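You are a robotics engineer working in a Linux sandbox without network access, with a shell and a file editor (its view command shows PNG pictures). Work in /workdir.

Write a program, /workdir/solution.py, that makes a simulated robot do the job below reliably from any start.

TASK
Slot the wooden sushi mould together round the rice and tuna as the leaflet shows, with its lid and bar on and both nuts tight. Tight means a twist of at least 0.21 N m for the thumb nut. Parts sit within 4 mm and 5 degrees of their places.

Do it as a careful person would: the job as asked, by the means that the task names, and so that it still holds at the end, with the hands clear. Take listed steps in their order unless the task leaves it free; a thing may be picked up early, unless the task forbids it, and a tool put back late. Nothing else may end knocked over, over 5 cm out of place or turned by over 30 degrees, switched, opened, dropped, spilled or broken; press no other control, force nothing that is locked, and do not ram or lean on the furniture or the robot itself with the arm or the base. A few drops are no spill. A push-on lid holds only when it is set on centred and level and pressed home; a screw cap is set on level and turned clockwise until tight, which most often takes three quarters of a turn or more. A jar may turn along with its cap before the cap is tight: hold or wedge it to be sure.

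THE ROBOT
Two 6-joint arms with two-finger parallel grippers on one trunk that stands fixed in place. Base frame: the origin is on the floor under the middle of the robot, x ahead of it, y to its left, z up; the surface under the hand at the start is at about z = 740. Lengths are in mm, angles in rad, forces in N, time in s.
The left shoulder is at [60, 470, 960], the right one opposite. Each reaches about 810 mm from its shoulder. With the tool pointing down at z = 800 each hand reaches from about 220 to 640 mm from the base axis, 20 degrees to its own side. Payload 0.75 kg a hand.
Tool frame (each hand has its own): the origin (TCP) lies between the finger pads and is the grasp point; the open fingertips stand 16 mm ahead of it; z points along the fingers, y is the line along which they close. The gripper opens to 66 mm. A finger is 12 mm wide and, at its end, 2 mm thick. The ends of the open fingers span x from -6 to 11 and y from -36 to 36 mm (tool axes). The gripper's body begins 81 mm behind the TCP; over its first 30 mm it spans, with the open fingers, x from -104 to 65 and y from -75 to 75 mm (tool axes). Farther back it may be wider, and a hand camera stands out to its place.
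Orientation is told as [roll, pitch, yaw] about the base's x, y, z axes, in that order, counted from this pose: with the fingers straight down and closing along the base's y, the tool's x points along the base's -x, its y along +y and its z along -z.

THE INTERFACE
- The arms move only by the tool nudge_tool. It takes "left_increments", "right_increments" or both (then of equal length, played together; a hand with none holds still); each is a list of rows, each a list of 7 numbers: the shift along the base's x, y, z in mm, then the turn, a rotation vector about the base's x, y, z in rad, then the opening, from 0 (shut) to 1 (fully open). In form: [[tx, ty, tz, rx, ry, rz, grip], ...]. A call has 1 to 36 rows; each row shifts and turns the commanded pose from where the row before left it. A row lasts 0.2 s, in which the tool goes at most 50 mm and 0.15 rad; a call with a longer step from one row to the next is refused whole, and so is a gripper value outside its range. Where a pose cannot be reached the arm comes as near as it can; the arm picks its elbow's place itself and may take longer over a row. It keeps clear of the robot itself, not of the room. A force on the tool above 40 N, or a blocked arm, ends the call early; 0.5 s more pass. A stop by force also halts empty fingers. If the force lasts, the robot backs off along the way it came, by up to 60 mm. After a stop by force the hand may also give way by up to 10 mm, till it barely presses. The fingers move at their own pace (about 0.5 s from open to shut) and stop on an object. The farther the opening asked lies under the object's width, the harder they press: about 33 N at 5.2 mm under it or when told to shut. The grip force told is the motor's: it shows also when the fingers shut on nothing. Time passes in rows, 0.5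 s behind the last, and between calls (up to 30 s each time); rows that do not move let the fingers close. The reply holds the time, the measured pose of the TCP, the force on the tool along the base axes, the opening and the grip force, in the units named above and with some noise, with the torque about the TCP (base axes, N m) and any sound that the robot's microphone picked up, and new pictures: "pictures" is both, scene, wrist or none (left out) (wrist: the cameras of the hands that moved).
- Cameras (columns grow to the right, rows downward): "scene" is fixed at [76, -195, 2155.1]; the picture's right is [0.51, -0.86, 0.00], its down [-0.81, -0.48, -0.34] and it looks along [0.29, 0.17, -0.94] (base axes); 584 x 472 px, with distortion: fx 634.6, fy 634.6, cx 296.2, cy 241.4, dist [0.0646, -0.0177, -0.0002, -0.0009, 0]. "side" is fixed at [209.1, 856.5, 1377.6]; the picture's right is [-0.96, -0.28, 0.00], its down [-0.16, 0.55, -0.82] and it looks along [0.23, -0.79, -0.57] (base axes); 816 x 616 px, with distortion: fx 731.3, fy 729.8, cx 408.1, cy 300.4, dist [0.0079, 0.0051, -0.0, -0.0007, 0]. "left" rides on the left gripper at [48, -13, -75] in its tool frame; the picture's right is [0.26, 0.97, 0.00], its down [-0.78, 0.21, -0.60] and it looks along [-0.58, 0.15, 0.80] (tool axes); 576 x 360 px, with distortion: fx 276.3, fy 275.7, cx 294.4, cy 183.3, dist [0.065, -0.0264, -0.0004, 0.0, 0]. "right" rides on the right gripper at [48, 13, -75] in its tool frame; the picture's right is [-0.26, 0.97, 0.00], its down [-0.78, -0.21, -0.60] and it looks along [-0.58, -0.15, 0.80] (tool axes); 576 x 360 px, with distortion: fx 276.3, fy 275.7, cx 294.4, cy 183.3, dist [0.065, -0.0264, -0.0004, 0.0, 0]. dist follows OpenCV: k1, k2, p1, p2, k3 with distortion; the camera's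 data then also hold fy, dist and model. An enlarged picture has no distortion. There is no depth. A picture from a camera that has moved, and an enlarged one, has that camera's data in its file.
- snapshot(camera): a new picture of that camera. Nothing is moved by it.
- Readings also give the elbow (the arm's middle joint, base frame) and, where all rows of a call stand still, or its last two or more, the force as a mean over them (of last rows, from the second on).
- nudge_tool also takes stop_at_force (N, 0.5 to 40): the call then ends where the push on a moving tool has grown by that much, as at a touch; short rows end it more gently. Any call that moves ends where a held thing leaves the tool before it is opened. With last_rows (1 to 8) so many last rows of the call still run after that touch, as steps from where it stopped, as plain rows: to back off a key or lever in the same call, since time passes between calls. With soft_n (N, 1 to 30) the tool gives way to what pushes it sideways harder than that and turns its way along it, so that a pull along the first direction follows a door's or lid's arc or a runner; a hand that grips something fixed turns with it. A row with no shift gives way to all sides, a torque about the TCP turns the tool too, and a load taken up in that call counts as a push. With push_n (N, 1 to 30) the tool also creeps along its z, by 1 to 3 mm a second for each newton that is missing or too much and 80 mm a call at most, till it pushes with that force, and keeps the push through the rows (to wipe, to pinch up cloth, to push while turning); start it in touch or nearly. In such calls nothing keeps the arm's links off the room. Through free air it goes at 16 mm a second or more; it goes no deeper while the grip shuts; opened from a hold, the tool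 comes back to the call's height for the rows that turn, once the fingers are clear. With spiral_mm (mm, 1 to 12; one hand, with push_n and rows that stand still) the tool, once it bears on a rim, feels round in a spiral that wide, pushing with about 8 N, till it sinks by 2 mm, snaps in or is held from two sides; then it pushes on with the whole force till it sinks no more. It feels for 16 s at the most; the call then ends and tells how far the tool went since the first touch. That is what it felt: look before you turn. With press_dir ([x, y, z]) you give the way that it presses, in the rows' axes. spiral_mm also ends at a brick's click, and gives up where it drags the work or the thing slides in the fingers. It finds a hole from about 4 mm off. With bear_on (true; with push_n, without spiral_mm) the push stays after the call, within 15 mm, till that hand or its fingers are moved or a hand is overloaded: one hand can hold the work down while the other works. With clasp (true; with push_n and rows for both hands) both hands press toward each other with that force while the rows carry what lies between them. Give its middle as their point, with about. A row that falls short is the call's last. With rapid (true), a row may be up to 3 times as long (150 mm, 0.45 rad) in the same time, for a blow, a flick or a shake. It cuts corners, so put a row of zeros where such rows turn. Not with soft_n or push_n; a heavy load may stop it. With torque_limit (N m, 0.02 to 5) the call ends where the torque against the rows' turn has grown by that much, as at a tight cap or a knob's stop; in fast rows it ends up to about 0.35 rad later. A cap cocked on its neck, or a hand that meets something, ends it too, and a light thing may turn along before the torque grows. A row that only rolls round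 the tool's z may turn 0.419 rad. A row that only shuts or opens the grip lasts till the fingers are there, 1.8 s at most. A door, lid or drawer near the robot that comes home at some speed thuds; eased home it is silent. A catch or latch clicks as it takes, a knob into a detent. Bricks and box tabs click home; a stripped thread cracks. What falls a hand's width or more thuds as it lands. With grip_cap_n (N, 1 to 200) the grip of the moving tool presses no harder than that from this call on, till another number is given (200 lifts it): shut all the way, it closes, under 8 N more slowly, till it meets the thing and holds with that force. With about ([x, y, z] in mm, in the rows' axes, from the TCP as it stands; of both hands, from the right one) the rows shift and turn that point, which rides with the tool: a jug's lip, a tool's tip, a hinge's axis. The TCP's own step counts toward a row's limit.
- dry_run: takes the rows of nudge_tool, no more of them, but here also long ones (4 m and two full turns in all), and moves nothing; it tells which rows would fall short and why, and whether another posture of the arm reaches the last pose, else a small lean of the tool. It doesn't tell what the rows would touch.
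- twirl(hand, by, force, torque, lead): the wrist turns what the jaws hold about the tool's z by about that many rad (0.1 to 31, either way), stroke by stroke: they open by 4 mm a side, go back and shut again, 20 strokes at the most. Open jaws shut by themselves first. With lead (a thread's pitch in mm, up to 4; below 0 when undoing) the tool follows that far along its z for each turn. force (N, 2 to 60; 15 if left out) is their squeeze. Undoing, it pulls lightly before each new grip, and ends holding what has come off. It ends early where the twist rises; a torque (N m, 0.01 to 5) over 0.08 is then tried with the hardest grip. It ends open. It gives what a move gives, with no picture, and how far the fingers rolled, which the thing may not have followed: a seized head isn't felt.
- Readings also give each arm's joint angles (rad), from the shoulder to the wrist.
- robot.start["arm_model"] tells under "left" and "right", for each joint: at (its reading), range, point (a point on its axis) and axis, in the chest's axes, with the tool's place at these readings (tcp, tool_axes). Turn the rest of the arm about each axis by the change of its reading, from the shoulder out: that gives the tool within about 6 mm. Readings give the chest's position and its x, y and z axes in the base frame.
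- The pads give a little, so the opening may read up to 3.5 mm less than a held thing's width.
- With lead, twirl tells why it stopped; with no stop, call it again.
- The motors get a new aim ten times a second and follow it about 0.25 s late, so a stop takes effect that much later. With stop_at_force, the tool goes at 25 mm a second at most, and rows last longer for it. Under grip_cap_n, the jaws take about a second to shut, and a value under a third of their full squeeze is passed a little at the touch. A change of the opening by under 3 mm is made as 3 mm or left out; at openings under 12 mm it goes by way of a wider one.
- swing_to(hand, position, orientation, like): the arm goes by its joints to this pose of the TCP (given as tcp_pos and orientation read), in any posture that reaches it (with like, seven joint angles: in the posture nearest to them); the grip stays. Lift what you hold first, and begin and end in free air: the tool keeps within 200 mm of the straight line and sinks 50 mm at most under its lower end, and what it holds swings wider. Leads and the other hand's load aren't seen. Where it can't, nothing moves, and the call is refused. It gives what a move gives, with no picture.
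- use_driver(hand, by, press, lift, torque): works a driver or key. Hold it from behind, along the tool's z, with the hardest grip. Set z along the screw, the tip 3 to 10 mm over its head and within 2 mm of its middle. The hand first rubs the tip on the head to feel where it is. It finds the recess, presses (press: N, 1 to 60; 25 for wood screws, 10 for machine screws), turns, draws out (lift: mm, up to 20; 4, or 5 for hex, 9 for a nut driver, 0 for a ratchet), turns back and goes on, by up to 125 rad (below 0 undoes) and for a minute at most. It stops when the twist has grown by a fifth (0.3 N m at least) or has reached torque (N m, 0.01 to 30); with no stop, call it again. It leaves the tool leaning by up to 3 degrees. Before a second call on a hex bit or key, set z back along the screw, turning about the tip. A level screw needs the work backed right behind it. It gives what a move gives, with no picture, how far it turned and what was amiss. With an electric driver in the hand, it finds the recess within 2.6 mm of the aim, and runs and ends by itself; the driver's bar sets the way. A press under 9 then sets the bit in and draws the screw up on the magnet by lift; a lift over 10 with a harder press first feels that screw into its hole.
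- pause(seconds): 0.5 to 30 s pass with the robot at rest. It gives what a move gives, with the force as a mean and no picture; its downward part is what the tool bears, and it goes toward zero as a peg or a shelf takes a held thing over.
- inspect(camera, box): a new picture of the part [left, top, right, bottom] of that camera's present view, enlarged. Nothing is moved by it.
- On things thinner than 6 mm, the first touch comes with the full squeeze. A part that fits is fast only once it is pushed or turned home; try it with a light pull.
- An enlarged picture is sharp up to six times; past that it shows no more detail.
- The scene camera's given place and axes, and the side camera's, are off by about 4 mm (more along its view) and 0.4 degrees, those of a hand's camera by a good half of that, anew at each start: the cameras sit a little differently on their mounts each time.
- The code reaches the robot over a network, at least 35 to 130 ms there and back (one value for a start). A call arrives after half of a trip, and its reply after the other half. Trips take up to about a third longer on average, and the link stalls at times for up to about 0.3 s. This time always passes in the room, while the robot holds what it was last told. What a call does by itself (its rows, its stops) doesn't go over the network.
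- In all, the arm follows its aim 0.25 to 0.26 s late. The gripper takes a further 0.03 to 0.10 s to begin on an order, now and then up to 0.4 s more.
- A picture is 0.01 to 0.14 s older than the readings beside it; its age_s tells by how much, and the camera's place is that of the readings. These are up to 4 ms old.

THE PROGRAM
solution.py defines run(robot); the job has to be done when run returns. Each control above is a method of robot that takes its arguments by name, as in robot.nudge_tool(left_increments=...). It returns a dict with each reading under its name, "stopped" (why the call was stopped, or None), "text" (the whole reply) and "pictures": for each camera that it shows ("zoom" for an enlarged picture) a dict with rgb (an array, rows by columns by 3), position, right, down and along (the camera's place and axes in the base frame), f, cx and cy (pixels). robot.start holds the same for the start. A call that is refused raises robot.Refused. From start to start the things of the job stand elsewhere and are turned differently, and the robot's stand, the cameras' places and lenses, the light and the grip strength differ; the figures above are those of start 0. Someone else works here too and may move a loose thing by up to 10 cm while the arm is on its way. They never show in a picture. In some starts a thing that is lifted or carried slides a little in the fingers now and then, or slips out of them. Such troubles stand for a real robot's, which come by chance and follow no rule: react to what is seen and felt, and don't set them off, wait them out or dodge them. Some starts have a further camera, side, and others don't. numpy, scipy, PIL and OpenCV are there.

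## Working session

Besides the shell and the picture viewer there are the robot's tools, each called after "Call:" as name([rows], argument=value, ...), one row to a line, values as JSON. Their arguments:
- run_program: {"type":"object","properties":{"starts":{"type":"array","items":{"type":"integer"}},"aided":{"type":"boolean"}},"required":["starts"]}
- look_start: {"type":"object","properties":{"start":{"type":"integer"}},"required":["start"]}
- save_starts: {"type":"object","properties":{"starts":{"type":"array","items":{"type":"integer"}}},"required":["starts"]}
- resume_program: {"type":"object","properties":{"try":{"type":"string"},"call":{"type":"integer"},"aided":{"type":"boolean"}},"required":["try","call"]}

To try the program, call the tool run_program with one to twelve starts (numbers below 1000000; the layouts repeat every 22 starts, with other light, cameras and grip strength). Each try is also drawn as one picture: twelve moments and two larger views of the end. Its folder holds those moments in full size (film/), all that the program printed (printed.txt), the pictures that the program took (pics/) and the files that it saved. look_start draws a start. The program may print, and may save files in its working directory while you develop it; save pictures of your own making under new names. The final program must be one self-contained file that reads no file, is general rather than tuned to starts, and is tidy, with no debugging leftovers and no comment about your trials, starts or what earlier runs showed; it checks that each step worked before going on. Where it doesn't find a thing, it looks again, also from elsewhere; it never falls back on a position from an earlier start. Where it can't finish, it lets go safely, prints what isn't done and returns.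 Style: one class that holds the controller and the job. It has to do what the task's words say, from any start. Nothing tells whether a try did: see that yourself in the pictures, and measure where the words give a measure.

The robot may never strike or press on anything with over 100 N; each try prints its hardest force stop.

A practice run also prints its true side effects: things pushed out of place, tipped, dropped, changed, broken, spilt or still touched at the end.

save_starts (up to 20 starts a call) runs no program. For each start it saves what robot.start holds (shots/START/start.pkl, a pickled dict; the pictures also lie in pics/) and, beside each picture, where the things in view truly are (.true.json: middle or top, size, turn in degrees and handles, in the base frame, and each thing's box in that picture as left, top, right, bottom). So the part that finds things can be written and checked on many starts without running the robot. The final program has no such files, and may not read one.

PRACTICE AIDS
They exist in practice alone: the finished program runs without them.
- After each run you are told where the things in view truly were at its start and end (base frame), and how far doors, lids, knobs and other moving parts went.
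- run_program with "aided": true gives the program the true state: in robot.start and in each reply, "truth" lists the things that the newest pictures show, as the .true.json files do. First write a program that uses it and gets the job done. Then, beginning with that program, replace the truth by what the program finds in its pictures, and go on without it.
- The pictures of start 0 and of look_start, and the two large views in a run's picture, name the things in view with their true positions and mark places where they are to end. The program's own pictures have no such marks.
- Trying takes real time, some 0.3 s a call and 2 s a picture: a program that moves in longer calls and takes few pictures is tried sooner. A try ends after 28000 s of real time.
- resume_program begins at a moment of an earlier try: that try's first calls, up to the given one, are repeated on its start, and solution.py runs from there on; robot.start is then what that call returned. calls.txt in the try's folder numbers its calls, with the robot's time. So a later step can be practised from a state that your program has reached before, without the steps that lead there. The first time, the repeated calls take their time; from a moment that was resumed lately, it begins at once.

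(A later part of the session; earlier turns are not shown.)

```bash
cd /workdir; sed -n 1320,1760p dev/main.py
```

```text
        for cost, hand in sorted(options, key=lambda option: option[0]):
            if cost < np.inf and self.feasible(arm, hand, FULL_GAP, obstacles, 24) and not any(
                    hides(model, apply(inverse(frame), eye), apply(inverse(frame), [target]), 50)
                    for model, frame in self.arm_solids(arm, self.aim(arm, hand))):
                return self.stand_by(arm, hand)
        return self.park(arm)

    def park(self, arm):
        """Takes the hand back over the robot's deck, out of the scene camera's view of the table."""
        self.stand_by(arm, pinch((70, 190 * arm.side, 1010), -arm.side * np.pi / 2, 0))

    def park_both(self):
        first, second = sorted(self.arms, key=lambda each: each.side * self.where(each)[1, 3])
        with contextlib.suppress(Setback):
            self.park(first)
        self.park(second)
        self.park(first)

    def watch(self, arm):
        """Takes the hand to where its camera sees the other hand work at the mould."""
        self.stand_by(arm, self.view_pose(arm, apply(self.where(self.base), 60 * Z), arm.side, 0.6, 400))

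    # -------------------------------------------------------------- choosing a grasp

    def strain(self, arm, hand, grace=0):
        """A cost for how far the arm must stretch or fold to have its hand at this pose."""
        away = norm(apply(hand, WRIST) - arm.shoulder)
        return np.inf if away > STRETCH + grace else (max(away - 520, 300 - away, 0) / 30) ** 2

    def feasible(self, arm, hand, gap, obstacles, margin=1.5, blunt=4.5):
        """Whether the joints allow this pose with some play, and the arm touches nothing there."""
        angles, (least, most) = self.aim(arm, hand), arm.chain.limits.T
        return ((np.minimum(angles - least, most - angles) > (0.2, 0.05, 0.3, 0.3, 0.2, 0.25)).all() and angles[4] > 0.3
                and self.room(arm, angles, fingers(gap, blunt), obstacles) > margin)

    def turns(self, seat):
        """The seat in each of the turns in which a part can go into it."""
        return [Record(**{**vars(seat), 'on': self.base, 'goal': seat.goal @ pose(turn=Z * spin), 'step': seat})
                for spin in spins(seat.kind)]

    def fittings(self, arm, hold, seat):
        """The turns of the seat that the arm reaches with a part that is held so, each with a cost."""
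        if abs(hold[0, 3]) > 50 or seat.kind == 'nut' and hold[2, 2] > -0.997:
            return []
        base = self.where(self.base)
        costs = [(self.strain(arm, lifted(base @ turned.goal @ hold, seat.hover + 10)), turned) for turned in self.turns(seat)]
        return [(cost, turned) for cost, turned in costs if cost < np.inf]

    def drop(self, seat, hold):
        """From how high a part that is held so must be let go, for the fingertips to stay above the seat's floor."""
        return max(seat.floor - apply(seat.goal @ hold, fingers(12).probes)[:, 2].min(), 0)

    def fits_in(self, arm, part, seat, hold, width, margin=1.5):
        """Whether the seat is free, and the hand has room there to let go of the part, which it holds across this width."""
        goal = self.where(seat.on) @ lifted(seat.goal, self.drop(seat, hold))
        return (all(separation(part.model, each.model, inverse(goal) @ self.where(each)) > 0 for each in self.loose() if each is not part)
                and self.feasible(arm, goal @ hold, width + RELEASE, self.obstacles(part), margin))

    def takes(self, arm, frame, grasp, others, spare=0):
        """Whether the arm has room for this grasp on a part that has this pose, among these other things."""
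        return self.strain(arm, frame @ grasp.askew) < np.inf and all(
            self.feasible(arm, frame @ grasp.askew, gap, others, blunt=2.0) for gap in (grasp.gap + spare, grasp.width))

    def plan(self, part, seat):
        """The arm and grasp that take the part to its seat, or failing that, nearer to it; None if none does.

        After grasps that have failed, the choice is partly by chance.
        """
        frame, others, options = self.where(part), self.obstacles(part), []
        for arm, quarters in itertools.product(self.arms, {0, lie(frame)}):
            for grasp in grasps(part.name, quarters):
                cost = grasp.cost + self.strain(arm, frame @ grasp.askew) + part.failures * self.random.random()
                if cost < np.inf and (frame @ grasp.askew)[2, 2] < 0.1:
                    goals = [(4 * DETOUR, 'aside'), *[(2 * DETOUR, 'over')] * grasp.aside] if quarters else [
                        (DETOUR, 'aside'), *self.fittings(arm, grasp.square, seat)]
                    options += [(cost + more, arm, grasp, goal) for more, goal in goals]
        takes = functools.lru_cache(maxsize=None)(lambda arm, grasp: self.takes(arm, frame, grasp, others))
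        for cost, arm, grasp, goal in sorted(options, key=lambda option: option[0]):
            if takes(arm, grasp) and (
                    self.meeting(arm, part, grasp.square, grasp.width, seat) if goal == 'over' else
                    self.free_spot(arm, part, grasp.square, grasp, seat) if goal == 'aside' else
                    self.fits_in(arm, part, goal, grasp.square, grasp.width)):
                self.log('PLAN', part.name, arm.name, 'cost', round(cost, 1), goal if isinstance(goal, str) else 'direct', grasp.square[:3, 3], 'pitch', round(grasp.pitch, 2), 'roll', grasp.roll, 'lie', grasp.quarters, 'gap', grasp.gap)
                return arm, grasp, goal == 'over'
        return None

    def meeting(self, giver, part, hold, width, seat):
        """An upright grasp for the other hand, and the part's pose in the air for it to take over; or None."""
        taker, obstacles = self.other(giver), self.obstacles(part)
        giving = [(fingers(width + OPENING), hold), (fingers(width), hold), (HAND_BODY, hold)]
        options = [(grasp.cost + DETOUR * (not self.fittings(taker, grasp.square, seat)), grasp)
                   for grasp in grasps(part.name) if not grasp.roll and abs(grasp.pitch) < 0.8]
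        clear = (grasp for _, grasp in sorted(options, key=lambda option: option[0]) if all(
            separation(model, other, inverse(grasp.square) @ frame) > (25 if HAND_BODY in (model, other) else 4.5)
            for model in (fingers(grasp.gap), fingers(grasp.width), HAND_BODY) for other, frame in giving))
        for grasp in itertools.islice(clear, 4):
            ways = np.array([hold[:3, 2] - grasp.square[:3, 2], hold[:3, 2] + grasp.square[:3, 2] + 0.01 * X])
            turn = Rotation.align_vectors([-Y * giver.side, -Z], unit(ways))[0].as_matrix()
            for scatter in np.linspace(0, 1, 25):
                step = scatter * self.random.standard_normal(6) * (40, 40, 20, 0.4, 0.4, 0.4)
                frame = pose((360, 0, 960) + step[:3], step[3:]) @ pose(turn=turn) @ pose(-grasp.square[:3, 3])
                if all(self.strain(arm, hand) < 1 and self.feasible(arm, hand, 50, obstacles, 20) for arm, hand in (
                        (giver, frame @ hold), (taker, frame @ grasp.square), (taker, frame @ grasp.square @ pose(-90 * Z)))):
                    return grasp, frame
        return None

    def pushes(self, part):
        """Ways to push a part past all else, the best first: through which point, which way, how far, and its end pose."""
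        frame, model = self.where(part), part.model
        flat, middle = level(model, Z, heading(frame[:, 0]), lie(frame))[:3, :3], apply(frame, model.middle)
        # A part that leans on the board's edge is best pushed up on to it.
        downhill = frame[:3, :3] @ flat[2] * (1, 1, 0)
        leans = norm(downhill) > 0.1
        others, found = self.obstacles(part, *[self.board] * int(leans)), []
        for turn, length, aside in itertools.product(np.arange(48) * np.pi / 24, (35, 55, 75), (0, -0.42, 0.42)):
            way, lever = pose(turn=Z * turn)[:3, 0], aside * model.size[0] * flat[:, 0]
            face = 1 if aside else np.argmax(abs(way @ flat) / model.size)
            if part.name != 'nut' and abs(way @ flat)[face] < 0.88 or aside and model.size[0] < 100:
                continue
            swing = np.cross(lever, way) / (lever @ lever + model.size[0] ** 2 / 12)
            steps = [pose(middle + lever + way * gone + 3 * Z, swing * gone) @ pose(-middle - lever)
                     for gone in np.linspace(length, 8, 4)]
            if all(separation(model, other, inverse(step @ frame) @ place) > -1 for step in steps for other, place in others):
                place, ends = apply(steps[0], middle), apply(steps[0] @ frame, np.outer((-1, 1), X * HOLDS[part.name].reach))
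                cost = length + 150 * leans * way @ unit(downhill) + norm(place - (430, 0, TABLE)) / 4 + 50 * abs(aside)
                cost += 2 * max(min(norm(ends - arm.shoulder).min() for arm in self.arms), 580)
                found.append(Record(cost=cost + 20 * self.random.random(), through=middle + lever, way=way, length=length,
                                    place=place, turn=steps[0][:3, :3] @ flat))
        if found:
            places, turns = np.array([push.place for push in found]), np.array([push.turn for push in found])
            for push, end in zip(found, self.rests(part, places, turns)):
                push.end = end
        return sorted(found, key=lambda push: push.cost)

    def poking(self, places, turn):
        """Arms that reach these places with the fingertips, each with the hand's poses there; the most upright first."""
        leans = sorted(itertools.product(np.linspace(-0.9, 0.9, 13), spins('nut')),
                       key=lambda lean: abs(lean[0]) + abs(wrap(lean[1], np.pi / 2)) / 2)
        for (pitch, spin), arm in itertools.product(leans, self.arms):
            tips = pinch((0, 0, 0), turn + spin, pitch) @ pose(-FINGERTIP)
            if all(self.strain(arm, pose(place) @ tips) < 5 for place in places[[0, -1]]):
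                yield arm, [pose(place) @ tips for place in places]

    def pushing(self, part, push, ground):
        """Arms, and the poses in which their shut fingers push a part so: from behind it, or else bearing on its top."""
        frame, count = self.where(part), round(push.length / 2.5)
        places = push.through + np.outer(np.arange(-80, count) * 2.5, push.way)
        touch = np.argmax((abs(apply(inverse(frame), places) - part.model.middle) < part.model.size / 2 + 1).all(1))
        behind, above = places[touch - 10:touch + count].copy(), places[80:]
        behind[:, 2] = np.maximum(over(ground, behind[None])[0] + 3, (push.through[2] + 5) * (part.name == 'lid' and not lie(frame)))
        for arm, hands in self.poking(behind, heading(push.way)):
            gaps = np.array([separation(fingers(0), part.model, inverse(hand) @ frame) for hand in hands[:16]])
            if gaps.min() < -1.5 and gaps[0] > 5:
                hands = hands[np.argmax(gaps < 5) - 1:][:count + 4]
                yield arm, [lifted(hand, max(hands[3][2, 3] - 9 - hand[2, 3], 0)) for hand in hands]
        if part.name not in SQUEEZED and leaning(frame) < 0.1:
            above[:, 2] = tops(part.model, frame, above[:1]) - 3
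            yield from self.poking(np.r_[above[:1] + 8 * Z, above], heading(push.way))

    def shove(self, part):
        """Pushes a part that no hand can take to where one can, or failing that, elsewhere."""
        others, ground, pushes = self.obstacles(part), widened(self.relief(part), 8), self.pushes(part)
        plain = [grasp for grasp in grasps(part.name, lie(self.where(part))) if not grasp.roll and grasp.cost < 11]
        plain = [plain[index] for index in self.random.permutation(len(plain))[:24]]
        good = (push for push in pushes if any(
            self.strain(arm, push.end @ grasp.askew) < 5 and self.takes(arm, push.end, grasp, others, 6)
            for grasp in plain for arm in self.arms))
        ways = ((push, *way) for push in itertools.chain(good, pushes) for way in self.pushing(part, push, ground))
        for push, arm, hands in ways:
            if all(self.feasible(arm, hand, 0, others, blunt=2.0) for hand in hands[::3]):
                break
        else:
            raise Setback(f'no hand can take the {part.name}')
        back = inverse(self.where(part))
        self.log('SHOVE', part.name, arm.name, hands[0][:3, 3], hands[0][:3, 2], push.way * push.length, push.through - self.where(part)[:3, 3])
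        self.watch(self.other(arm))
        self.close_in(arm, part, back @ hands[0], 0)
        self.follow(arm, [self.aim(arm, self.where(part) @ back @ hand, arm.target) for hand in hands], 0.005)
        self.go(arm, pose(8 * Z - 8 * push.way) @ self.where(arm), pace=4)
        self.place(part, *self.lying(part, push.end))
        self.withdraw(arm)

    # -------------------------------------------------------------- taking and setting down

    def find_again(self, arm, part):
        """Makes sure through the hand's camera that a part is about where it is taken to be."""
        lean = leaning(self.where(part))
        if self.sight(arm.camera, part, NUDGED + spread((0, 0, 15 * lean), np.degrees(lean) / 2)) is False:
            part.doubtful = True
            raise Setback(f'the {part.name} is not where it was')

    def close_in(self, arm, part, hold, gap, back=Z):
        """Brings the open fingers round a part, looking on the way; hold is the hand's pose in the part's frame."""
        def hand(away=0):
            return pose(back * away) @ self.where(part) @ hold

        self.set_grip(arm, FULL_GAP)
        self.travel(arm, hand(90))
        self.find_again(arm, part)
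        if self.strain(arm, hand(), 6) == np.inf or not self.feasible(arm, hand(), gap, self.obstacles(), -1):
            raise Setback(f'the {part.name} has to be taken another way')
        self.set_grip(arm, gap)
        self.go(arm, hand(50), pace=12)
        self.glide(arm, hand(25), 25 * back)
        self.find_again(arm, part)
        for attempt in range(8):
            self.glide(arm, hand(), 25 * back, learn=0.006)
            self.find_again(arm, part)
            miss = np.abs((self.where(arm) - hand())[:3, 3])
            self.log('  close_in', (self.where(arm) - hand())[:3, 3])
            if (miss < np.array([1.5, 1.5, 0.8]) * (1 + attempt / 4)).all():
                return
            if attempt and miss[2] > 5:
                break
        raise Setback(f'the fingers do not get round the {part.name}')

    def slide_doubt(self, arm):
        across = carried(self.relation(arm, arm.held)[0])
        return across @ SLID @ across.T

    def holding(self, arm):
        return arm.gap > arm.grasp.width - 6

    def check_hold(self, arm, around=None):
        """Makes sure that the part is still in the fingers, and looks whether it has slid there; False if unseen.

        Given points to look at, the other hand's camera looks too.
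        """
        part = arm.held
        if not self.holding(arm):
            raise Setback(f'the {part.name} is not in the fingers')
        seen = [self.sight(arm.camera, part, self.slide_doubt(arm))]
        if around is not None:
            seen.append(self.sight(self.other(arm).camera, part, self.slide_doubt(arm), around))
            if not any(seen):
                self.find_in_hand(arm)
        self.log('  hold', seen, arm.gap, offset(np.eye(4), pose(turn=DOWN) @ self.relation(part, arm)[0]) * np.repeat((1, 57.3), 3))
        return any(seen)

    def find_in_hand(self, arm):
        """Looks whether the held part has slid or swung far in the fingers."""
        part, frame, tips = arm.held, self.relation(arm, arm.held)[0], pose(FINGERTIP)
        sights = self.sights([self.other(arm).camera], self.corners([part], 60)) + self.sights([arm.camera], None)
        frames = [tips @ pose(turn=Y * swing) @ inverse(tips) @ frame @ pose(X * shift)
                  for swing in np.linspace(-1.1, 1.1, 11) for shift in (-30, -15, 0, 15, 30)]
        best = max((self.trial(part, (arm, each, carried(each) @ SLID @ carried(each).T), sights) for each in frames),
                   key=lambda find: find.merit)
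        self.log('  IN HAND', best.merit, offset(frame, best.guess[1]) * np.repeat((1, 57.3), 3))
        if best.merit > FAIR:
            self.place(part, *best.guess)
            raise Setback(f'the {part.name} has swung in the fingers')

    def grip(self, arm, part, grasp, back=Z):
        """Shuts the fingers on a part, coming from this side."""
        self.close_in(arm, part, grasp.askew, grasp.gap, back)
        self.set_grip(arm, 0, HOLDS[part.name].squeeze)
        if not -6 < arm.gap - grasp.width < 4:
            raise Setback(f'the fingers have missed the {part.name}')
        arm.held, arm.grasp, part.seat = part, grasp, None
        part.model = part.model if grasp.quarters else SQUEEZED.get(part.name, part.model)
        self.attach(part, arm)
        # The fingers bring the part into their middle and square it.
        line = part.rest[:3, :3] @ grasp.square[:3, 1]
        square = Rotation.align_vectors([Y], [line])[0].as_matrix()
        part.rest = pose(FINGERTIP, square) @ pose(-FINGERTIP) @ part.rest
        part.rest[1, 3] -= apply(part.rest, grasp.square[:3, 3])[1]
        across = carried(part.rest)
        self.loosen(part, across @ spread(0.6, (0.8, 0.8, 0.5)) @ across.T * (1 + 30 * abs(grasp.roll)) ** 2)

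    def pick(self, arm, part, grasp):
        self.grip(arm, part, grasp)
        self.go(arm, lifted(self.where(arm), 35), pace=5)
        self.check_hold(arm)
        self.look(arm.camera)

    def hand_over(self, giver, seat):
        """Has the other hand take a part that had fallen over by its top, and returns that hand."""
        part, taker, hold = giver.held, self.other(giver), self.relation(giver.held, giver)[0]
        grasp, frame = self.meeting(giver, part, hold, giver.grasp.width, seat) or (None, None)
        if not grasp:
            raise Setback(f'the other hand cannot take the {part.name}')
        self.log('HANDOVER', grasp.square[:3, 3], round(grasp.pitch, 2), (frame @ hold)[:3, 2:].T, (frame @ grasp.square)[:3, 2:].T)
        self.park(taker)
        self.travel(giver, frame @ hold)
        self.loosen(part, self.slide_doubt(giver) / 50)
        self.check_hold(giver)
        try:
            self.grip(taker, part, grasp, -(frame @ grasp.square)[:3, 2])
        finally:
            self.film(part)
            free, width = (giver, giver.grasp.width) if taker.held else (taker, grasp.width)
            free.held = None
            self.set_grip(free, width + OPENING)
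            self.go(free, self.where(free) @ pose(-70 * Z), pace=5)
        self.check_hold(taker)
        self.park(giver)
        self.watch(giver)
        return taker

    def inspect_work(self, arm, part):
        """Looks at a part that was just let go through both hands' cameras; True if one of them finds it."""
        found = self.sight(self.other(arm).camera, part, SETTLED, self.corners([part], 35))
        return self.sight(arm.camera, part, SETTLED * (not found)) or found

    def carrying(self, arm, seat, rise=0.0):
        """The hand's pose at which the part that it holds is this high over the seat."""
        return self.where(seat.on) @ lifted(seat.goal, rise) @ self.relation(arm.held, arm)[0]

    def astray(self, part, seat, rise=0.0):
        """How far each corner of the part is from its place, along the axes of what it is to sit on."""
        return apply(self.relation(seat.on, part)[0], part.model.box) - apply(lifted(seat.goal, rise), part.model.box)

    def align(self, arm, seat):
        """Holds the part right over its seat."""
        part, lead = arm.held, self.where(seat.on)[:3, :3] @ seat.lead
        for attempt in range(12):
            if not self.glide(arm, self.carrying(arm, seat, seat.hover), lead, learn=0.008 if attempt else 0.02):
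                raise Setback(f'the {part.name} has met something over its place')
            limit = seat.fit * (1 + attempt / 8)
            first = np.abs(self.astray(part, seat, seat.hover)).max(0)
            if attempt % 4 == 0 or first[:2].max() < limit:
                self.check_hold(arm, self.corners([part], 35))
                miss = np.abs(self.astray(part, seat, seat.hover)).max(0)
                self.log('  align', attempt, first, miss)
                if miss[:2].max() < limit and miss[2] < 3:
                    return

    def lower(self, arm, seat, bottom):
        """Lowers the part from its hover in short steps, and wiggles it where it is held up."""
        def lag():
            miss = self.astray(arm.held, seat, rise)
            self.log('  lower', round(rise), miss.mean(0), np.abs(miss).max(0), self.reply[arm.name + '_contact_force'])
            return miss[:, 2].mean()

        for rise in np.linspace(seat.hover, bottom, int((seat.hover - bottom) / 5) + 2)[1:]:
            self.go(arm, self.carrying(arm, seat, rise), pace=2.0, learn=0)
            if lag() < 2.2 or not seat.entry:
                self.learn(arm, 0.005 * (rise > seat.entry))
                self.jolt((0 < rise < seat.entry) / 30)
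                continue
            self.jolt()
            if rise + lag() < seat.entry - 10 or not any(
                    self.wiggle(arm, self.carrying(arm, seat, rise - radius), radius) and lag() < 2.2
                    for radius in (1.5, 2.5, 3.5)):
                break

    def check_base(self, arm):
        """Makes sure where the base is, first of all through the camera of the hand that watches this one."""
        if not any(self.sight(camera, self.base, NUDGED, self.corners([self.base], 20))
                   for camera in (self.other(arm).camera, self.scene, arm.camera)):
            raise Setback('the base is not where it was')

    def let_go(self, arm, parent):
        """Opens the fingers and lifts the hand off."""
        part, arm.held = arm.held, None
        part.model = MODELS[part.name]
        self.attach(part, parent)
        self.set_grip(arm, arm.grasp.width + (OPENING if arm.grasp.width > 20 else RELEASE))
        self.withdraw(arm)
        self.loosen(part, spread(1, 1))

    def set_down(self, arm, seat):
        """Sets the part into its seat and lets go of it."""
        part = arm.held
        self.travel(arm, pose(self.where(seat.on)[:3, :3] @ seat.lead) @ self.carrying(arm, seat, seat.hover + 5))
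        self.loosen(part, self.slide_doubt(arm) / 50)
        if seat.step:
            self.check_base(arm)
        self.check_hold(arm, self.corners([part], 60))
        part.seat = seat if seat.step else None
        for _ in range(3):
            self.align(arm, seat)
            self.lower(arm, seat, self.drop(seat, self.relation(part, arm)[0]))
            if seat.entry:
                self.check_base(arm)
            self.loosen(part, self.slide_doubt(arm) / 50)
            seen, miss = self.check_hold(arm, self.corners([part], 35)), self.astray(part, seat)
            bottom = self.drop(seat, self.relation(part, arm)[0])
            self.log('  down', miss.mean(0), np.abs(miss).max(0), 'bottom', bottom)
            self.film(part)
            deep = miss[:, 2].max() < max(bottom + 6 * (miss[:, 2].mean() < bottom + 2.5), seat.entry - 4)
            if not seat.step or seen and deep and norm(miss.mean(0)[:2]) < seat.slack + 2:
                break
            self.go(arm, self.carrying(arm, seat, seat.hover + 5), pace=4, learn=0)
        else:
            raise Setback(f'the {part.name} does not go in')
        for _ in range(3):
            # Fingertips below the floor would push the food aside as they open.
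            excess = seat.floor - apply(self.relation(seat.on, arm)[0], fingers(12).probes)[:, 2].min()
            self.log('  excess', excess)
            if excess > 0.5:
                self.go(arm, lifted(self.where(arm), excess), pace=0.7, learn=0)
        self.let_go(arm, seat.on)
        fall = max(miss[:, 2].mean() - 3, 0)
        self.loosen(part, spread((0, 0, fall / 2), (0, fall / 8, 0)))
        self.jolt(0.2 * bool(seat.entry))
        found = self.inspect_work(arm, part)
        self.log('  RELEASED', part.name, found, offset(seat.goal, self.relation(seat.on, part)[0]) * np.repeat((1, 57.3), 3))
        if not found:
            raise Setback(f'the {part.name} is not where it was let go')

    def pressing(self, part, along):
        """An arm, and its pose with the shut fingertips on the part's top, at most so far along it."""
        options, obstacles = [], self.obstacles(part)
        for arm, share, spin, pitch in itertools.product(self.arms, (1, 0.5, 0), spins('bar'), np.linspace(-0.6, 0.6, 9)):
            tips = pinch((share * along, 0, HOLDS[part.name].top + 5 * abs(pitch)), spin, pitch)
            hand = self.where(part) @ tips @ pose(-FINGERTIP)
            far = norm(offset(self.where(arm), hand) * np.repeat((1, 60), 3))
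            options.append((self.strain(arm, hand) + 4 * pitch ** 2 + 8 * (1 - share) + far / 40, arm, hand))
        for cost, arm, hand in sorted(options, key=lambda option: option[0]):
            if cost < np.inf and self.feasible(arm, hand, 0, obstacles, 4):
                return arm, hand
        raise Setback(f'no hand can press the {part.name} home')

    def press_home(self, part):
        """Presses a part that stands proud in its seat down with the shut fingers, unless it leans out of it."""
        for depth in (5, 9, 13, 17):
            miss = offset(part.seat.goal, self.relation(self.base, part)[0])
            home = miss[2] < 1.5 and self.astray(part, part.seat)[:, 2].max() < 2.6
            if home or abs(miss[3]) > 0.14 and part.name != 'bar':
                return
            arm, hand = self.pressing(part, HOLDS[part.name].reach * np.clip(-miss[4] / 0.012, -1, 1))
            self.watch(self.other(arm))
            self.set_grip(arm, 0)
            self.travel(arm, lifted(hand, 30))
            self.glide(arm, lifted(hand, 3), 20 * Z)
            pressed = pose(self.where(part)[:3, 0] * np.clip(-3 * miss[0], -4, 4) - Z * (depth + miss[2])) @ hand
            self.go(arm, pressed, pace=2.0, learn=0)
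            self.log('  press', depth, (self.where(arm) - hand)[:3, 3], self.reply[arm.name + '_contact_force'])
            self.wiggle(arm, pressed, 2.0)
            self.log('  press', (self.where(arm) - hand)[:3, 3], self.reply[arm.name + '_contact_force'])
            self.go(arm, lifted(hand, 8), pace=4)
            self.withdraw(arm)
            self.place(part, self.base, moved(part.seat.goal, miss / 2), spread((1, 0.5, 1), 1) + np.diag(miss ** 2) / 2)
            self.jolt()
            self.check_base(arm)
            found = self.inspect_work(arm, part)
            self.log('  PRESSED', part.name, found, offset(part.seat.goal, self.relation(self.base, part)[0]) * np.repeat((1, 57.3), 3))
            if not found:
                raise Setback(f'the {part.name} is not where it was pressed')
```

```bash
cd /workdir; sed -n 1760,2230p dev/main.py
```

```text
    def spots(self, part, quarters):
        """Level places for a part, as (what it stands on, pose there): for a nut the fitted bar, else board and table."""
        turns = [level(part.model, (0, 0, 0), turn, quarters) for turn in spins('nut')]
        for bar in self.parts:
            if (bar.name, part.name, quarters) == ('bar', 'nut', 0) and bar.done:
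                return [(bar, pose((x, 0, bar.model.high[2])) @ turn) for x in range(-60, 61, 20) for turn in turns]
        found, edge = [], self.board.model.high
        for x, y, turn in itertools.product(range(-500, 501, 25), range(-250, 126, 25), turns):
            corners = np.abs(apply(turn, part.model.box) + (x, y, 0))[:, :2]
            if (corners < edge[:2] - 8).all() or (corners > edge[:2] + 20).all(0).any():
                found.append((self.board, pose((x, y, edge[2] * (corners < edge[:2]).all())) @ turn))
        return found

    def free_spot(self, arm, part, hold, grasp, seat):
        """A seat for putting down a part that is held so, from where a hand can take it on well to this one; or None."""
        above, options = lifted(self.where(self.base) @ seat.goal, seat.hover) @ pose(turn=DOWN), []
        next_arm = min(self.arms, key=lambda each: norm(apply(above, WRIST) - each.shoulder) - 70 * (each is arm))
        spots, now = self.spots(part, grasp.quarters), self.where(part) @ hold
        on, under = spots[0][0], self.where(spots[0][0])
        for _, goal in spots:
            hand, again = under @ goal @ hold, pose((under @ goal)[:3, 3], DOWN)
            options.append((self.strain(arm, hand) + 2 * self.strain(next_arm, again, 150)
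                            + norm(hand[:3, 3] - now[:3, 3]) / 100 + (1 - hand[:3, 1] @ now[:3, 1]), goal))
        others = [(model, frame) for model, frame in self.obstacles(part, self.board, on) if model is not DESK]
        for cost, goal in sorted(options, key=lambda option: option[0]):
            back, room = inverse(under @ goal), 22 if on is self.board else 10
            spot = Record(on=on, goal=goal, step=None, entry=0, hover=8, lead=25 * Z, fit=room / 4, floor=0)
            if (cost < np.inf and all(separation(part.model, model, back @ frame) > room for model, frame in others)
                    and self.fits_in(arm, part, spot, hold, grasp.width)):
                self.log('  spot', (under @ goal)[:3, 3], cost)
                return spot
        return None

    def put_aside(self, arm, seat):
        """Puts the held part down where a hand can take it on well to this seat."""
        spot = self.free_spot(arm, arm.held, self.relation(arm.held, arm)[0], arm.grasp, seat)
        if not spot:
            raise Setback(f'there is no room to put the {arm.held.name} down')
        self.set_down(arm, spot)

    def deliver(self, arm, seat):
        """Sets the held part into the seat, turned the way that suits the hand's hold, or aside if no way does."""
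        hold = self.relation(arm.held, arm)[0]
        for _, turned in sorted(self.fittings(arm, hold, seat), key=lambda option: option[0]):
            if self.fits_in(arm, arm.held, turned, hold, arm.grasp.width, -2):
                return self.set_down(arm, turned)
        return self.put_aside(arm, seat)

    # -------------------------------------------------------------- bringing the base within reach

    def base_is_ready(self):
        """Whether the base lies flat on the table, before the board and along it."""
        flat = self.relation(self.board, self.base)[0]
        beyond = apply(flat, self.base.model.box)[:, 1].max() - self.board.model.low[1]
        self.log('ready?', beyond, flat[:3, 3], np.degrees(rotvec(flat)))
        return -35 < beyond < -1 and abs(flat[1, 0]) < 0.15

    def route(self):
        """Poses in which the base slides off the board, to lie before it and along it, past the other parts."""
        board, flat = self.where(self.board), self.relation(self.board, self.base)[0]
        deck = strung(np.array([DECK.high[0], -400, 0]), np.array([DECK.high[0], 400, 0]))[::4]
        points = [apply(self.where(part), part.model.probes[::3]) for part in self.parts
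                  if part not in (self.base, self.board)]
        points = apply(inverse(board), np.concatenate([deck, *points])) @ (1, 1j, 0)
        start, share = np.r_[flat[:2, 3], 150 * heading(flat[:, 0])], np.linspace(0, 1, 17)[:, None]
        middle, front = apply(inverse(board), (270, -30, 0))[0], self.board.model.low[1] - self.base.model.high[1] - 12
        bends, routes = np.c_[3 * share * (1 - share) ** 2, 3 * share ** 2 * (1 - share)], []
        for turn in [each for each in (-np.pi, 0, np.pi) if abs(150 * each - start[2]) < 300]:
            genes, scatter = np.zeros(7), np.full(7, 40.0)
            for _ in range(6):
                tries = genes + scatter * self.random.standard_normal((120, 7))
                ends = np.array([middle, front, 150 * turn]) + tries[:, None, 6:] * X
                paths = start + share * (ends - start) + bends @ tries[:, :6].reshape(-1, 2, 3)
                local = (points - paths @ [[1], [1j], [0]]) * np.exp(-1j * paths[..., 2:] / 150)
                gaps = np.maximum(abs(local.real) - self.base.model.high[0], abs(local.imag) - self.base.model.high[1])
                costs = (((15 - gaps.min(2)).clip(0) ** 2).sum(1) / 30 + norm(np.diff(paths, axis=1)).sum(1) / 40
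                         + (tries[:, 6] / 25) ** 2 + np.diff(paths[..., 1]).clip(0).sum(1) / 10)
                best = np.argsort(costs)[:15]
                genes, scatter = tries[best].mean(0), tries[best].std(0) + 3
                routes.append((costs[best[0]], paths[best[0]], gaps[best[0]].min(1)))
        cost, path, gaps = min(routes, key=lambda route: route[0])
        self.log('route', cost, gaps.round(), path[0], path[-1])
        tilt = rotvec(pose(turn=-Z * start[2] / 150) @ flat)
        return [board @ pose((x, y, flat[2, 3] * left), Z * turn / 150) @ pose(turn=tilt * left)
                for (x, y, turn), left in zip(path, 1 - share[:, 0])]

    def post_holds(self, frames, facing):
        """Each hand's pose on a post, in the base's frame, that is good at all these poses of the base; or None."""
        found, obstacles = {}, [self.obstacles(self.base) + [(self.base.model, frame)] for frame in frames]
        for arm in self.arms:
            holds = [(4 * pitch ** 2, pinch((POST * arm.side * facing, 0, 66), spin, pitch))
                     for spin in spins('nut') for pitch in np.linspace(-0.8, 0.8, 9)]
            holds = [(cost + max(self.strain(arm, frame @ hold) for frame in frames), hold) for cost, hold in holds]
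            for cost, hold in sorted(holds, key=lambda option: option[0]):
                if cost == np.inf:
                    return None
                angles = np.array([self.aim(arm, frame @ hold) for frame in frames])
                if np.ptp(angles[:, 5]) < 3 and all(self.feasible(arm, frame @ hold, 45, near, 8)
                                                    for frame, near in zip(frames, obstacles)):
                    found[arm] = hold
                    self.log('post', arm.name, cost, np.arccos(-hold[2, 2]))
                    obstacles = [near + self.arm_solids(arm, each) for near, each in zip(obstacles, angles)]
                    break
            else:
                return None
        return found

    def slide_base(self):
        """Slides the base by its two posts toward where both hands reach all of it, as far as one grasp serves."""
        route = self.route()
        facing = np.sign(route[-1][1, 0])
        for count in (17, 11, 7, 4):
            holds = self.post_holds([route[0], route[count // 2], route[count - 1]], facing)
            if holds:
                break
        else:
            raise Setback('the hands cannot take the posts of the base')
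        route = route[:count]
        self.log('stage', count)
        for arm in self.arms:
            self.close_in(arm, self.base, holds[arm], 45)
        for arm in self.arms:
            self.set_grip(arm, 0)
        self.log('posts', [arm.gap for arm in self.arms])
        if min(arm.gap for arm in self.arms) < 12:
            raise Setback('a hand has missed its post')
        holds = {arm: self.relation(self.base, arm)[0] for arm in self.arms}
        posts = np.array([holds[arm][:3, 3] for arm in self.arms])
        lead, last = np.zeros(3), {arm: arm.angles for arm in self.arms}
        for frame in [*route[1:], *[route[-1]] * 3]:
            drawn = pose(frame[:3, 3] + lead * (1, 1, 0), Z * lead[2]) @ pose(turn=frame[:3, :3])
            paths = {arm: np.linspace(last[arm], self.aim(arm, self.reachable(arm, drawn @ holds[arm]), last[arm]), 5)[1:]
                     for arm in self.arms}
            whole = self.send({arm: self.commands(arm, path) for arm, path in paths.items()})
            last = {arm: path[-1] for arm, path in paths.items()}
            wanted, hands = apply(frame, posts), np.array([self.where(arm)[:3, 3] for arm in self.arms])
            miss = np.r_[(wanted - hands).mean(0)[:2], wrap(heading(wanted[0] - wanted[1]) - heading(hands[0] - hands[1]))]
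            lead = (lead + 0.6 * miss).clip((-40, -40, -0.25), (40, 40, 0.25))
            self.log('  slide', miss * (1, 1, 57.3), (wanted - hands)[:, 2], lead * (1, 1, 57.3), [self.reply[arm.name + '_contact_force'] for arm in self.arms], [arm.gap for arm in self.arms])
            if not whole or min(arm.gap for arm in self.arms) < 12:
                break
        self.send({arm: self.commands(arm, [arm.angles] * 3) for arm in self.arms})
        frame = pose(-np.r_[miss[:2], 0]) @ frame @ pose(turn=Z * (np.pi * (frame[1, 0] < 0) - miss[2]))
        self.place(self.base, self.board, inverse(self.where(self.board)) @ frame, spread(5, 2))
        for arm in self.arms:
            self.set_grip(arm, 45)
        for arm in self.arms:
            self.go(arm, lifted(self.where(arm), 95), pace=10)
            self.set_grip(arm, FULL_GAP)
        for arm in self.arms:
            self.watch(arm)
        for camera in (self.scene, self.left.camera, self.right.camera):
            self.look(camera, self.corners([self.base]))

    # -------------------------------------------------------------- the nuts

    def round_nut(self, arm, nut, roll, rise=0.0):
        """The hand's pose round a nut on its stud, with the wrist rolled so far clockwise from its middle."""
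        hand = self.where(self.base) @ pinch(nut.seat.step.goal[:3, 3] + Z * (FINGERTIP[2] + 0.5 + rise), 0, 0)
        return hand @ pose(turn=Z * (roll - self.clockwise(arm)[5] * self.aim(arm, hand)[5]))

    def clockwise(self, arm):
        """The change of the joints that rolls the hand clockwise by one rad."""
        return np.eye(6)[5] * np.sign(forward(arm.chain, arm.angles)[1][5, 5])

    def roll(self, arm, by, **options):
        path = arm.target + np.outer(np.linspace(0, by, int(abs(by) / 0.135) + 2)[1:], self.clockwise(arm))
        return self.follow(arm, list(path), 0, **options)

    def grip_nut(self, arm, nut, roll, squeeze):
        """Centres the fingers on the nut, so that they do not push the mould, and shuts them."""
        for attempt in range(6):
            hand = self.round_nut(arm, nut, roll)
            miss = np.abs((self.where(arm) - hand)[:3, 3])
            self.log('  centre', miss)
            if (miss < np.array([0.7, 0.7, 1.5]) * (1 + attempt / 4)).all():
                break
            self.glide(arm, hand, 15 * Z, learn=0.008)
        self.set_grip(arm, 0, squeeze)
        if not 26 < arm.gap < 32:
            raise Setback('the fingers do not hold the nut')

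    def twist(self, arm):
        return abs(np.dot(self.reply[arm.name + '_moment'], arm.reading[:3, 2]))

    def bears_twist(self, arm):
        """Twists the gripped nut on in small steps; True as soon as it stands a tight nut's twist."""
        for _ in range(14):
            self.follow(arm, [arm.target + 0.014 * self.clockwise(arm)] * 3, 0)
            twists = [self.twist(arm)]
            while np.mean(twists) > TIGHT and len(twists) < 3:
                self.take(self.robot.pause(seconds=0.5))
                twists.append(self.twist(arm))
            self.log('    twist', np.round(twists, 2).tolist(), round(arm.angles[5], 3))
            if np.mean(twists) > TIGHT:
                return True
        return False

    def screw_tight(self, nut):
        """Turns a nut down in strokes until it resists, and then tries its twist with the hardest grip."""
        arm = min(self.arms, key=lambda each: self.strain(each, self.round_nut(each, nut, 0), 100))
        gap, resists = HOLDS['nut'].width + OPENING, 0
        self.watch(self.other(arm))
        self.set_grip(arm, gap)
        self.travel(arm, self.round_nut(arm, nut, -STROKE, 35))
        self.look(arm.camera)
        for stroke in range(16):
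            if resists:
                self.grip_nut(arm, nut, 0.2 * resists - STROKE, 200)
                if self.bears_twist(arm):
                    break
                resists -= 1
                self.set_grip(arm, gap)
                self.roll(arm, -0.4)
                continue
            self.grip_nut(arm, nut, -STROKE, 22)
            resists = 0 if self.roll(arm, 2 * STROKE, torque_limit=0.15) else 3
            self.log('STROKE', stroke, resists, round(arm.angles[5], 2), arm.gap, self.twist(arm), self.reply[arm.name + '_contact_force'])
            self.set_grip(arm, gap)
            if resists:
                self.go(arm, lifted(self.where(arm), 40))
                self.travel(arm, self.round_nut(arm, nut, 0.2 * resists - STROKE, 35))
                self.jolt()
                self.check_base(arm)
                self.look(arm.camera)
            else:
                self.roll(arm, -2 * STROKE)
        else:
            # Upside down, a nut drops over the thread and spins on the bar.
            self.place(nut, self.base, level(nut.model, nut.seat.step.goal[:3, 3] - THREAD * Z, 0, 2), spread(0.5, 0.5))
            nut.seat = None
            raise Setback('the nut does not get tight')
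        self.set_grip(arm, gap)
        self.withdraw(arm)
        nut.seat.goal = lifted(nut.seat.step.goal, -THREAD)
        self.place(nut, self.base, lifted(nut.seat.goal, THREAD / 3), spread((0.3, 0.3, THREAD / 2), 0.3))
        self.jolt()
        self.check_base(arm)
        found = self.inspect_work(arm, nut)
        self.log('TIGHT', found, self.relation(self.base, nut)[0][:3, 3])

    # -------------------------------------------------------------- taking stock

    def tour(self, arm, stops):
        """Takes the hand's camera round the table, to so many places."""
        places = [(450, 0, 2.2), (520, 300, 2.9), (380, 280, 1.0), (300, 0, 1.6), (600, 120, 2.6), (620, 450, 3.1),
                  (450, 480, 3.1), (280, 400, 2.4), (270, 180, 1.2)]
        for x, y, azimuth in places[stops]:
            self.park(self.other(arm))
            self.stand_by(arm, self.view_pose(arm, np.array([x, y * arm.side, TABLE + 20]), arm.side * azimuth, 1.0, 360))
            yield arm.camera

    def calibrate(self):
        """Finds the parts through the scene camera, and learns each arm's errors from how they look through its own."""
        self.park_both()
        view = self.overview(self.scene)
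        for part in list(self.lost):
            self.search(part, self.clues(view, part), view, closely=False)
            if self.board in self.lost:
                raise Setback('the board is not to be seen')
            view.frame, view.free = self.where(self.scene), self.free_pixels(view, self.scene)
        self.overview(self.scene)
        for arm in self.arms:
            self.find_fingertips(arm, self.photograph(arm.camera))
            for camera in self.tour(arm, slice(3)):
                self.look(camera)
            self.log(arm.name, self.state[arm.bias] * 57.3, 'doubt', np.sqrt(np.diag(self.doubt)[arm.bias]) * 57.3)
        self.clips = [(CLIPS[part.name], self.relation(self.board, part)[0]) for part in self.parts if part.name in CLIPS]
        self.calibrated = True

    def track_down(self, part):
        """Looks closely for a lost part where it was last and where its colour shows, if need be from all round."""
        last, tried = self.where(part), []
        place = np.r_[apply(last, part.model.middle)[:2], TABLE]
        clues = [Record(score=0.3, place=place, turn=heading(last[:, 0]), quarters=lie(last), scatter=25)] * bool(part.parent)
        self.park_both()
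        for camera in itertools.chain([self.scene], *(self.tour(arm, slice(None)) for arm in self.arms)):
            view = self.overview(camera)
            clues += [clue for clue in self.clues(view, part) if all(norm(clue.place - each.place) > 30 for each in tried)]
            self.search(part, clues, view, closely=True)
            clues, tried = [], tried + clues
            if part not in self.lost:
                break
        self.park_both()
        free = [turned for seat in SEATS if seat.kind == part.name and not self.occupant(seat) for turned in self.turns(seat)]
        for seat in free if part in self.parts else ():
            if (np.abs(self.astray(part, seat)).max(0) < (seat.slack + 2, seat.slack + 2, max(seat.entry - 4, 4))).all():
                self.log('ADOPTED', part.name)
                self.attach(part, self.base)
                part.seat = seat
                break

    def recheck(self):
        """Makes sure that the loosely fitting parts of the last steps still sit right; else these steps count as undone."""
        done = [part for part in map(self.occupant, SEATS) if part and part.done]
        for part in [part for part in done[-3:] if part.seat.slack < 4]:
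            for arm in self.arms:
                self.watch(arm)
            seen = [self.sight(camera, part, SETTLED, self.corners([part], 40))
                    for camera in (self.left.camera, self.right.camera, self.scene)]
            self.log('RECHECK', part.name, seen, np.abs(self.astray(part, part.seat)).max(0))
            part.doubtful = False in seen and True not in seen
            part.done = not part.doubtful and self.sits(part, 1.5)
        undone = [index for index, part in enumerate(done) if not part.done]
        for part in done[min(undone, default=len(done)):]:
            if not part.done or part.name != done[undone[0]].name:
                part.seat, part.done = None, False

    def find_all(self):
        """Sees to it that the place of every part is known."""
        def find_missing():
            for part in [part for part in self.parts if part.doubtful]:
                self.lose(part)
            for part in [part for part in self.lost if part not in sought]:
                sought.append(part)
                self.track_down(part)

        sought, fresh = [], not self.calibrated
        if fresh:
            self.calibrate()
        for part in self.parts:
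            part.doubtful = part.doubtful or bool(part.seat) and not part.done
        find_missing()
        if not fresh:
            self.park_both()
            for part in [self.base, *self.loose()]:
                if part not in sought:
                    part.doubtful = self.sight(self.scene, part, NUDGED, self.corners([part], 60)) is False
            self.recheck()
            find_missing()

    def free_hands(self):
        """Puts down what a hand holds, in the end just where it is; notes what has slipped; and lifts the hands clear."""
        for arm, part in [(arm, arm.held) for arm in self.arms if arm.held]:
            part.failures += self.holding(arm)
            if self.holding(arm) and part.failures < 3:
                self.go(arm, lifted(self.where(arm), 30), pace=4)
                self.put_aside(arm, self.next_seat())
                continue
            if self.holding(arm):
                self.go(arm, lifted(self.where(arm), TABLE - self.corners([part])[:, 2].min()), 4, 0, stop_at_force=15)
            arm.held, part.model = None, MODELS[part.name]
            self.lose(part)
        for arm in self.arms:
            if self.where(arm)[2, 3] < TABLE + 180:
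                self.set_grip(arm, min(arm.gap + RELEASE, FULL_GAP))
                self.withdraw(arm)

    # -------------------------------------------------------------- the job

    def occupant(self, seat):
        return next((part for part in self.parts if part.seat and part.seat.step is seat), None)

    def next_seat(self):
        return next((seat for seat in SEATS if not (self.occupant(seat) and self.occupant(seat).done)), None)

    def loose(self):
        return [part for part in self.parts if not part.seat and part not in (self.board, self.base)]

    def over_base(self, part, margin=0):
        points = apply(self.relation(self.base, part)[0], part.model.probes)
        return (np.abs(points[:, :2]) < self.base.model.high[:2] + margin).all(1).any()

    def sits(self, part, leeway):
        miss = np.abs(self.astray(part, part.seat)).max(0)
        self.log('  sits', part.name, miss)
        return miss[:2].max() < part.seat.slack + leeway and miss[2] < 3.5

    def install(self, seat):
        """Takes the nearest part that suits the seat into it, or to where it can be taken better.

        What lies loose on the mould comes first, and is put aside if it is not for this seat.
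        """
        place = (self.where(self.base) @ seat.goal)[:3, 3]
        parts = sorted(filter(self.over_base, self.loose()), key=lambda each: -self.corners([each])[:, 2].max())
        parts += sorted((part for part in self.loose() if part.name == seat.kind),
                        key=lambda each: norm(self.where(each)[:3, 3] - place) + 300 * each.failures)
        missing = [part.name for part in self.lost if part.parent and self.over_base(part, 30)] + [seat.kind] * (not parts)
        if missing:
            raise Setback(f'the {missing[0]} is not to be found')
        part, suits = parts[0], parts[0].name == seat.kind
        seat = seat if suits else next(each for each in SEATS if each.kind == part.name)
        plan = self.plan(part, seat)
        part.failures, part.doubtful = part.failures + 1, True
        if not plan:
            self.shove(part)
            self.find_all()
            return
        arm, grasp, turning = plan
        self.watch(self.other(arm))
        self.pick(arm, part, grasp)
        part.failures, part.doubtful = 0, False
        arm = self.hand_over(arm, seat) if turning else arm
        if suits and not arm.grasp.quarters:
            self.deliver(arm, seat)
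        else:
            self.put_aside(arm, seat)

    def finish(self, part, tries):
        """Makes a part that is in its seat fast; one that sits badly counts as loose again."""
        if part.name == 'nut':
            self.screw_tight(part)
        elif part.name == 'bar':
            self.press_home(part)
        elif 'wall' in part.name:
            for wall in [part, *(each for each in self.parts if 'wall' in each.name and each.done)]:
                self.press_home(wall)
        miss = np.abs(self.astray(part, part.seat)).max(0)
        part.done = self.sits(part, min(0.2 * tries, 1))
        self.log('FINISH', part.name, part.done, miss)
        if not part.done and part.name != 'nut' and (miss[:2].max() > part.seat.slack + 2 or part.name in ('rice', 'tuna', 'lid')):
            part.seat = None
        elif not part.done and tries % 2:
            raise Setback(f'the {part.name} is not home')

    def assemble(self):
        """Goes through the steps that are left."""
        if self.base in self.lost:
            raise Setback('the base is not to be found')
        for _ in range(4):
            if not any(part.seat for part in self.parts) and not self.base_is_ready():
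                self.slide_base()
        self.mark('ready')
        while seat := self.next_seat():
            self.tries[seat] += 1
            if self.tries[seat] % 8 == 0:
                raise Setback(f'the {seat.kind} will not sit right')
            if self.occupant(seat):
                self.finish(self.occupant(seat), self.tries[seat] - 2)
                self.mark(f'seat{SEATS.index(seat)}')
            else:
                self.install(seat)

    def mark(self, *a):
        pass

    def work(self):
        """Does the job; after a setback it frees its hands, takes stock and goes on."""
        for arm in self.arms:
            self.anchor(arm)
        setbacks = collections.Counter()
        while max(setbacks.values(), default=0) < PATIENCE:
            try:
                self.free_hands()
                self.find_all()
                self.assemble()
                break
            except (Setback, self.robot.Refused, ValueError) as setback:
                print(f'Setback: {setback}.')
                self.log('SETBACK', setback)
                self.mark('setback%d' % sum(setbacks.values()))
                setbacks[self.next_seat()] += 1
        for _ in range(3):
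            with contextlib.suppress(Setback, self.robot.Refused):
                self.free_hands()
                self.park_both()
                break
        left = SEATS[SEATS.index(self.next_seat()):] if self.next_seat() else []
        print(f'Not done: {", ".join(seat.kind for seat in left)}.' if left else 'The mould is together and both nuts are tight.')


def run(robot):
    MouldBuilder(robot).work()
```

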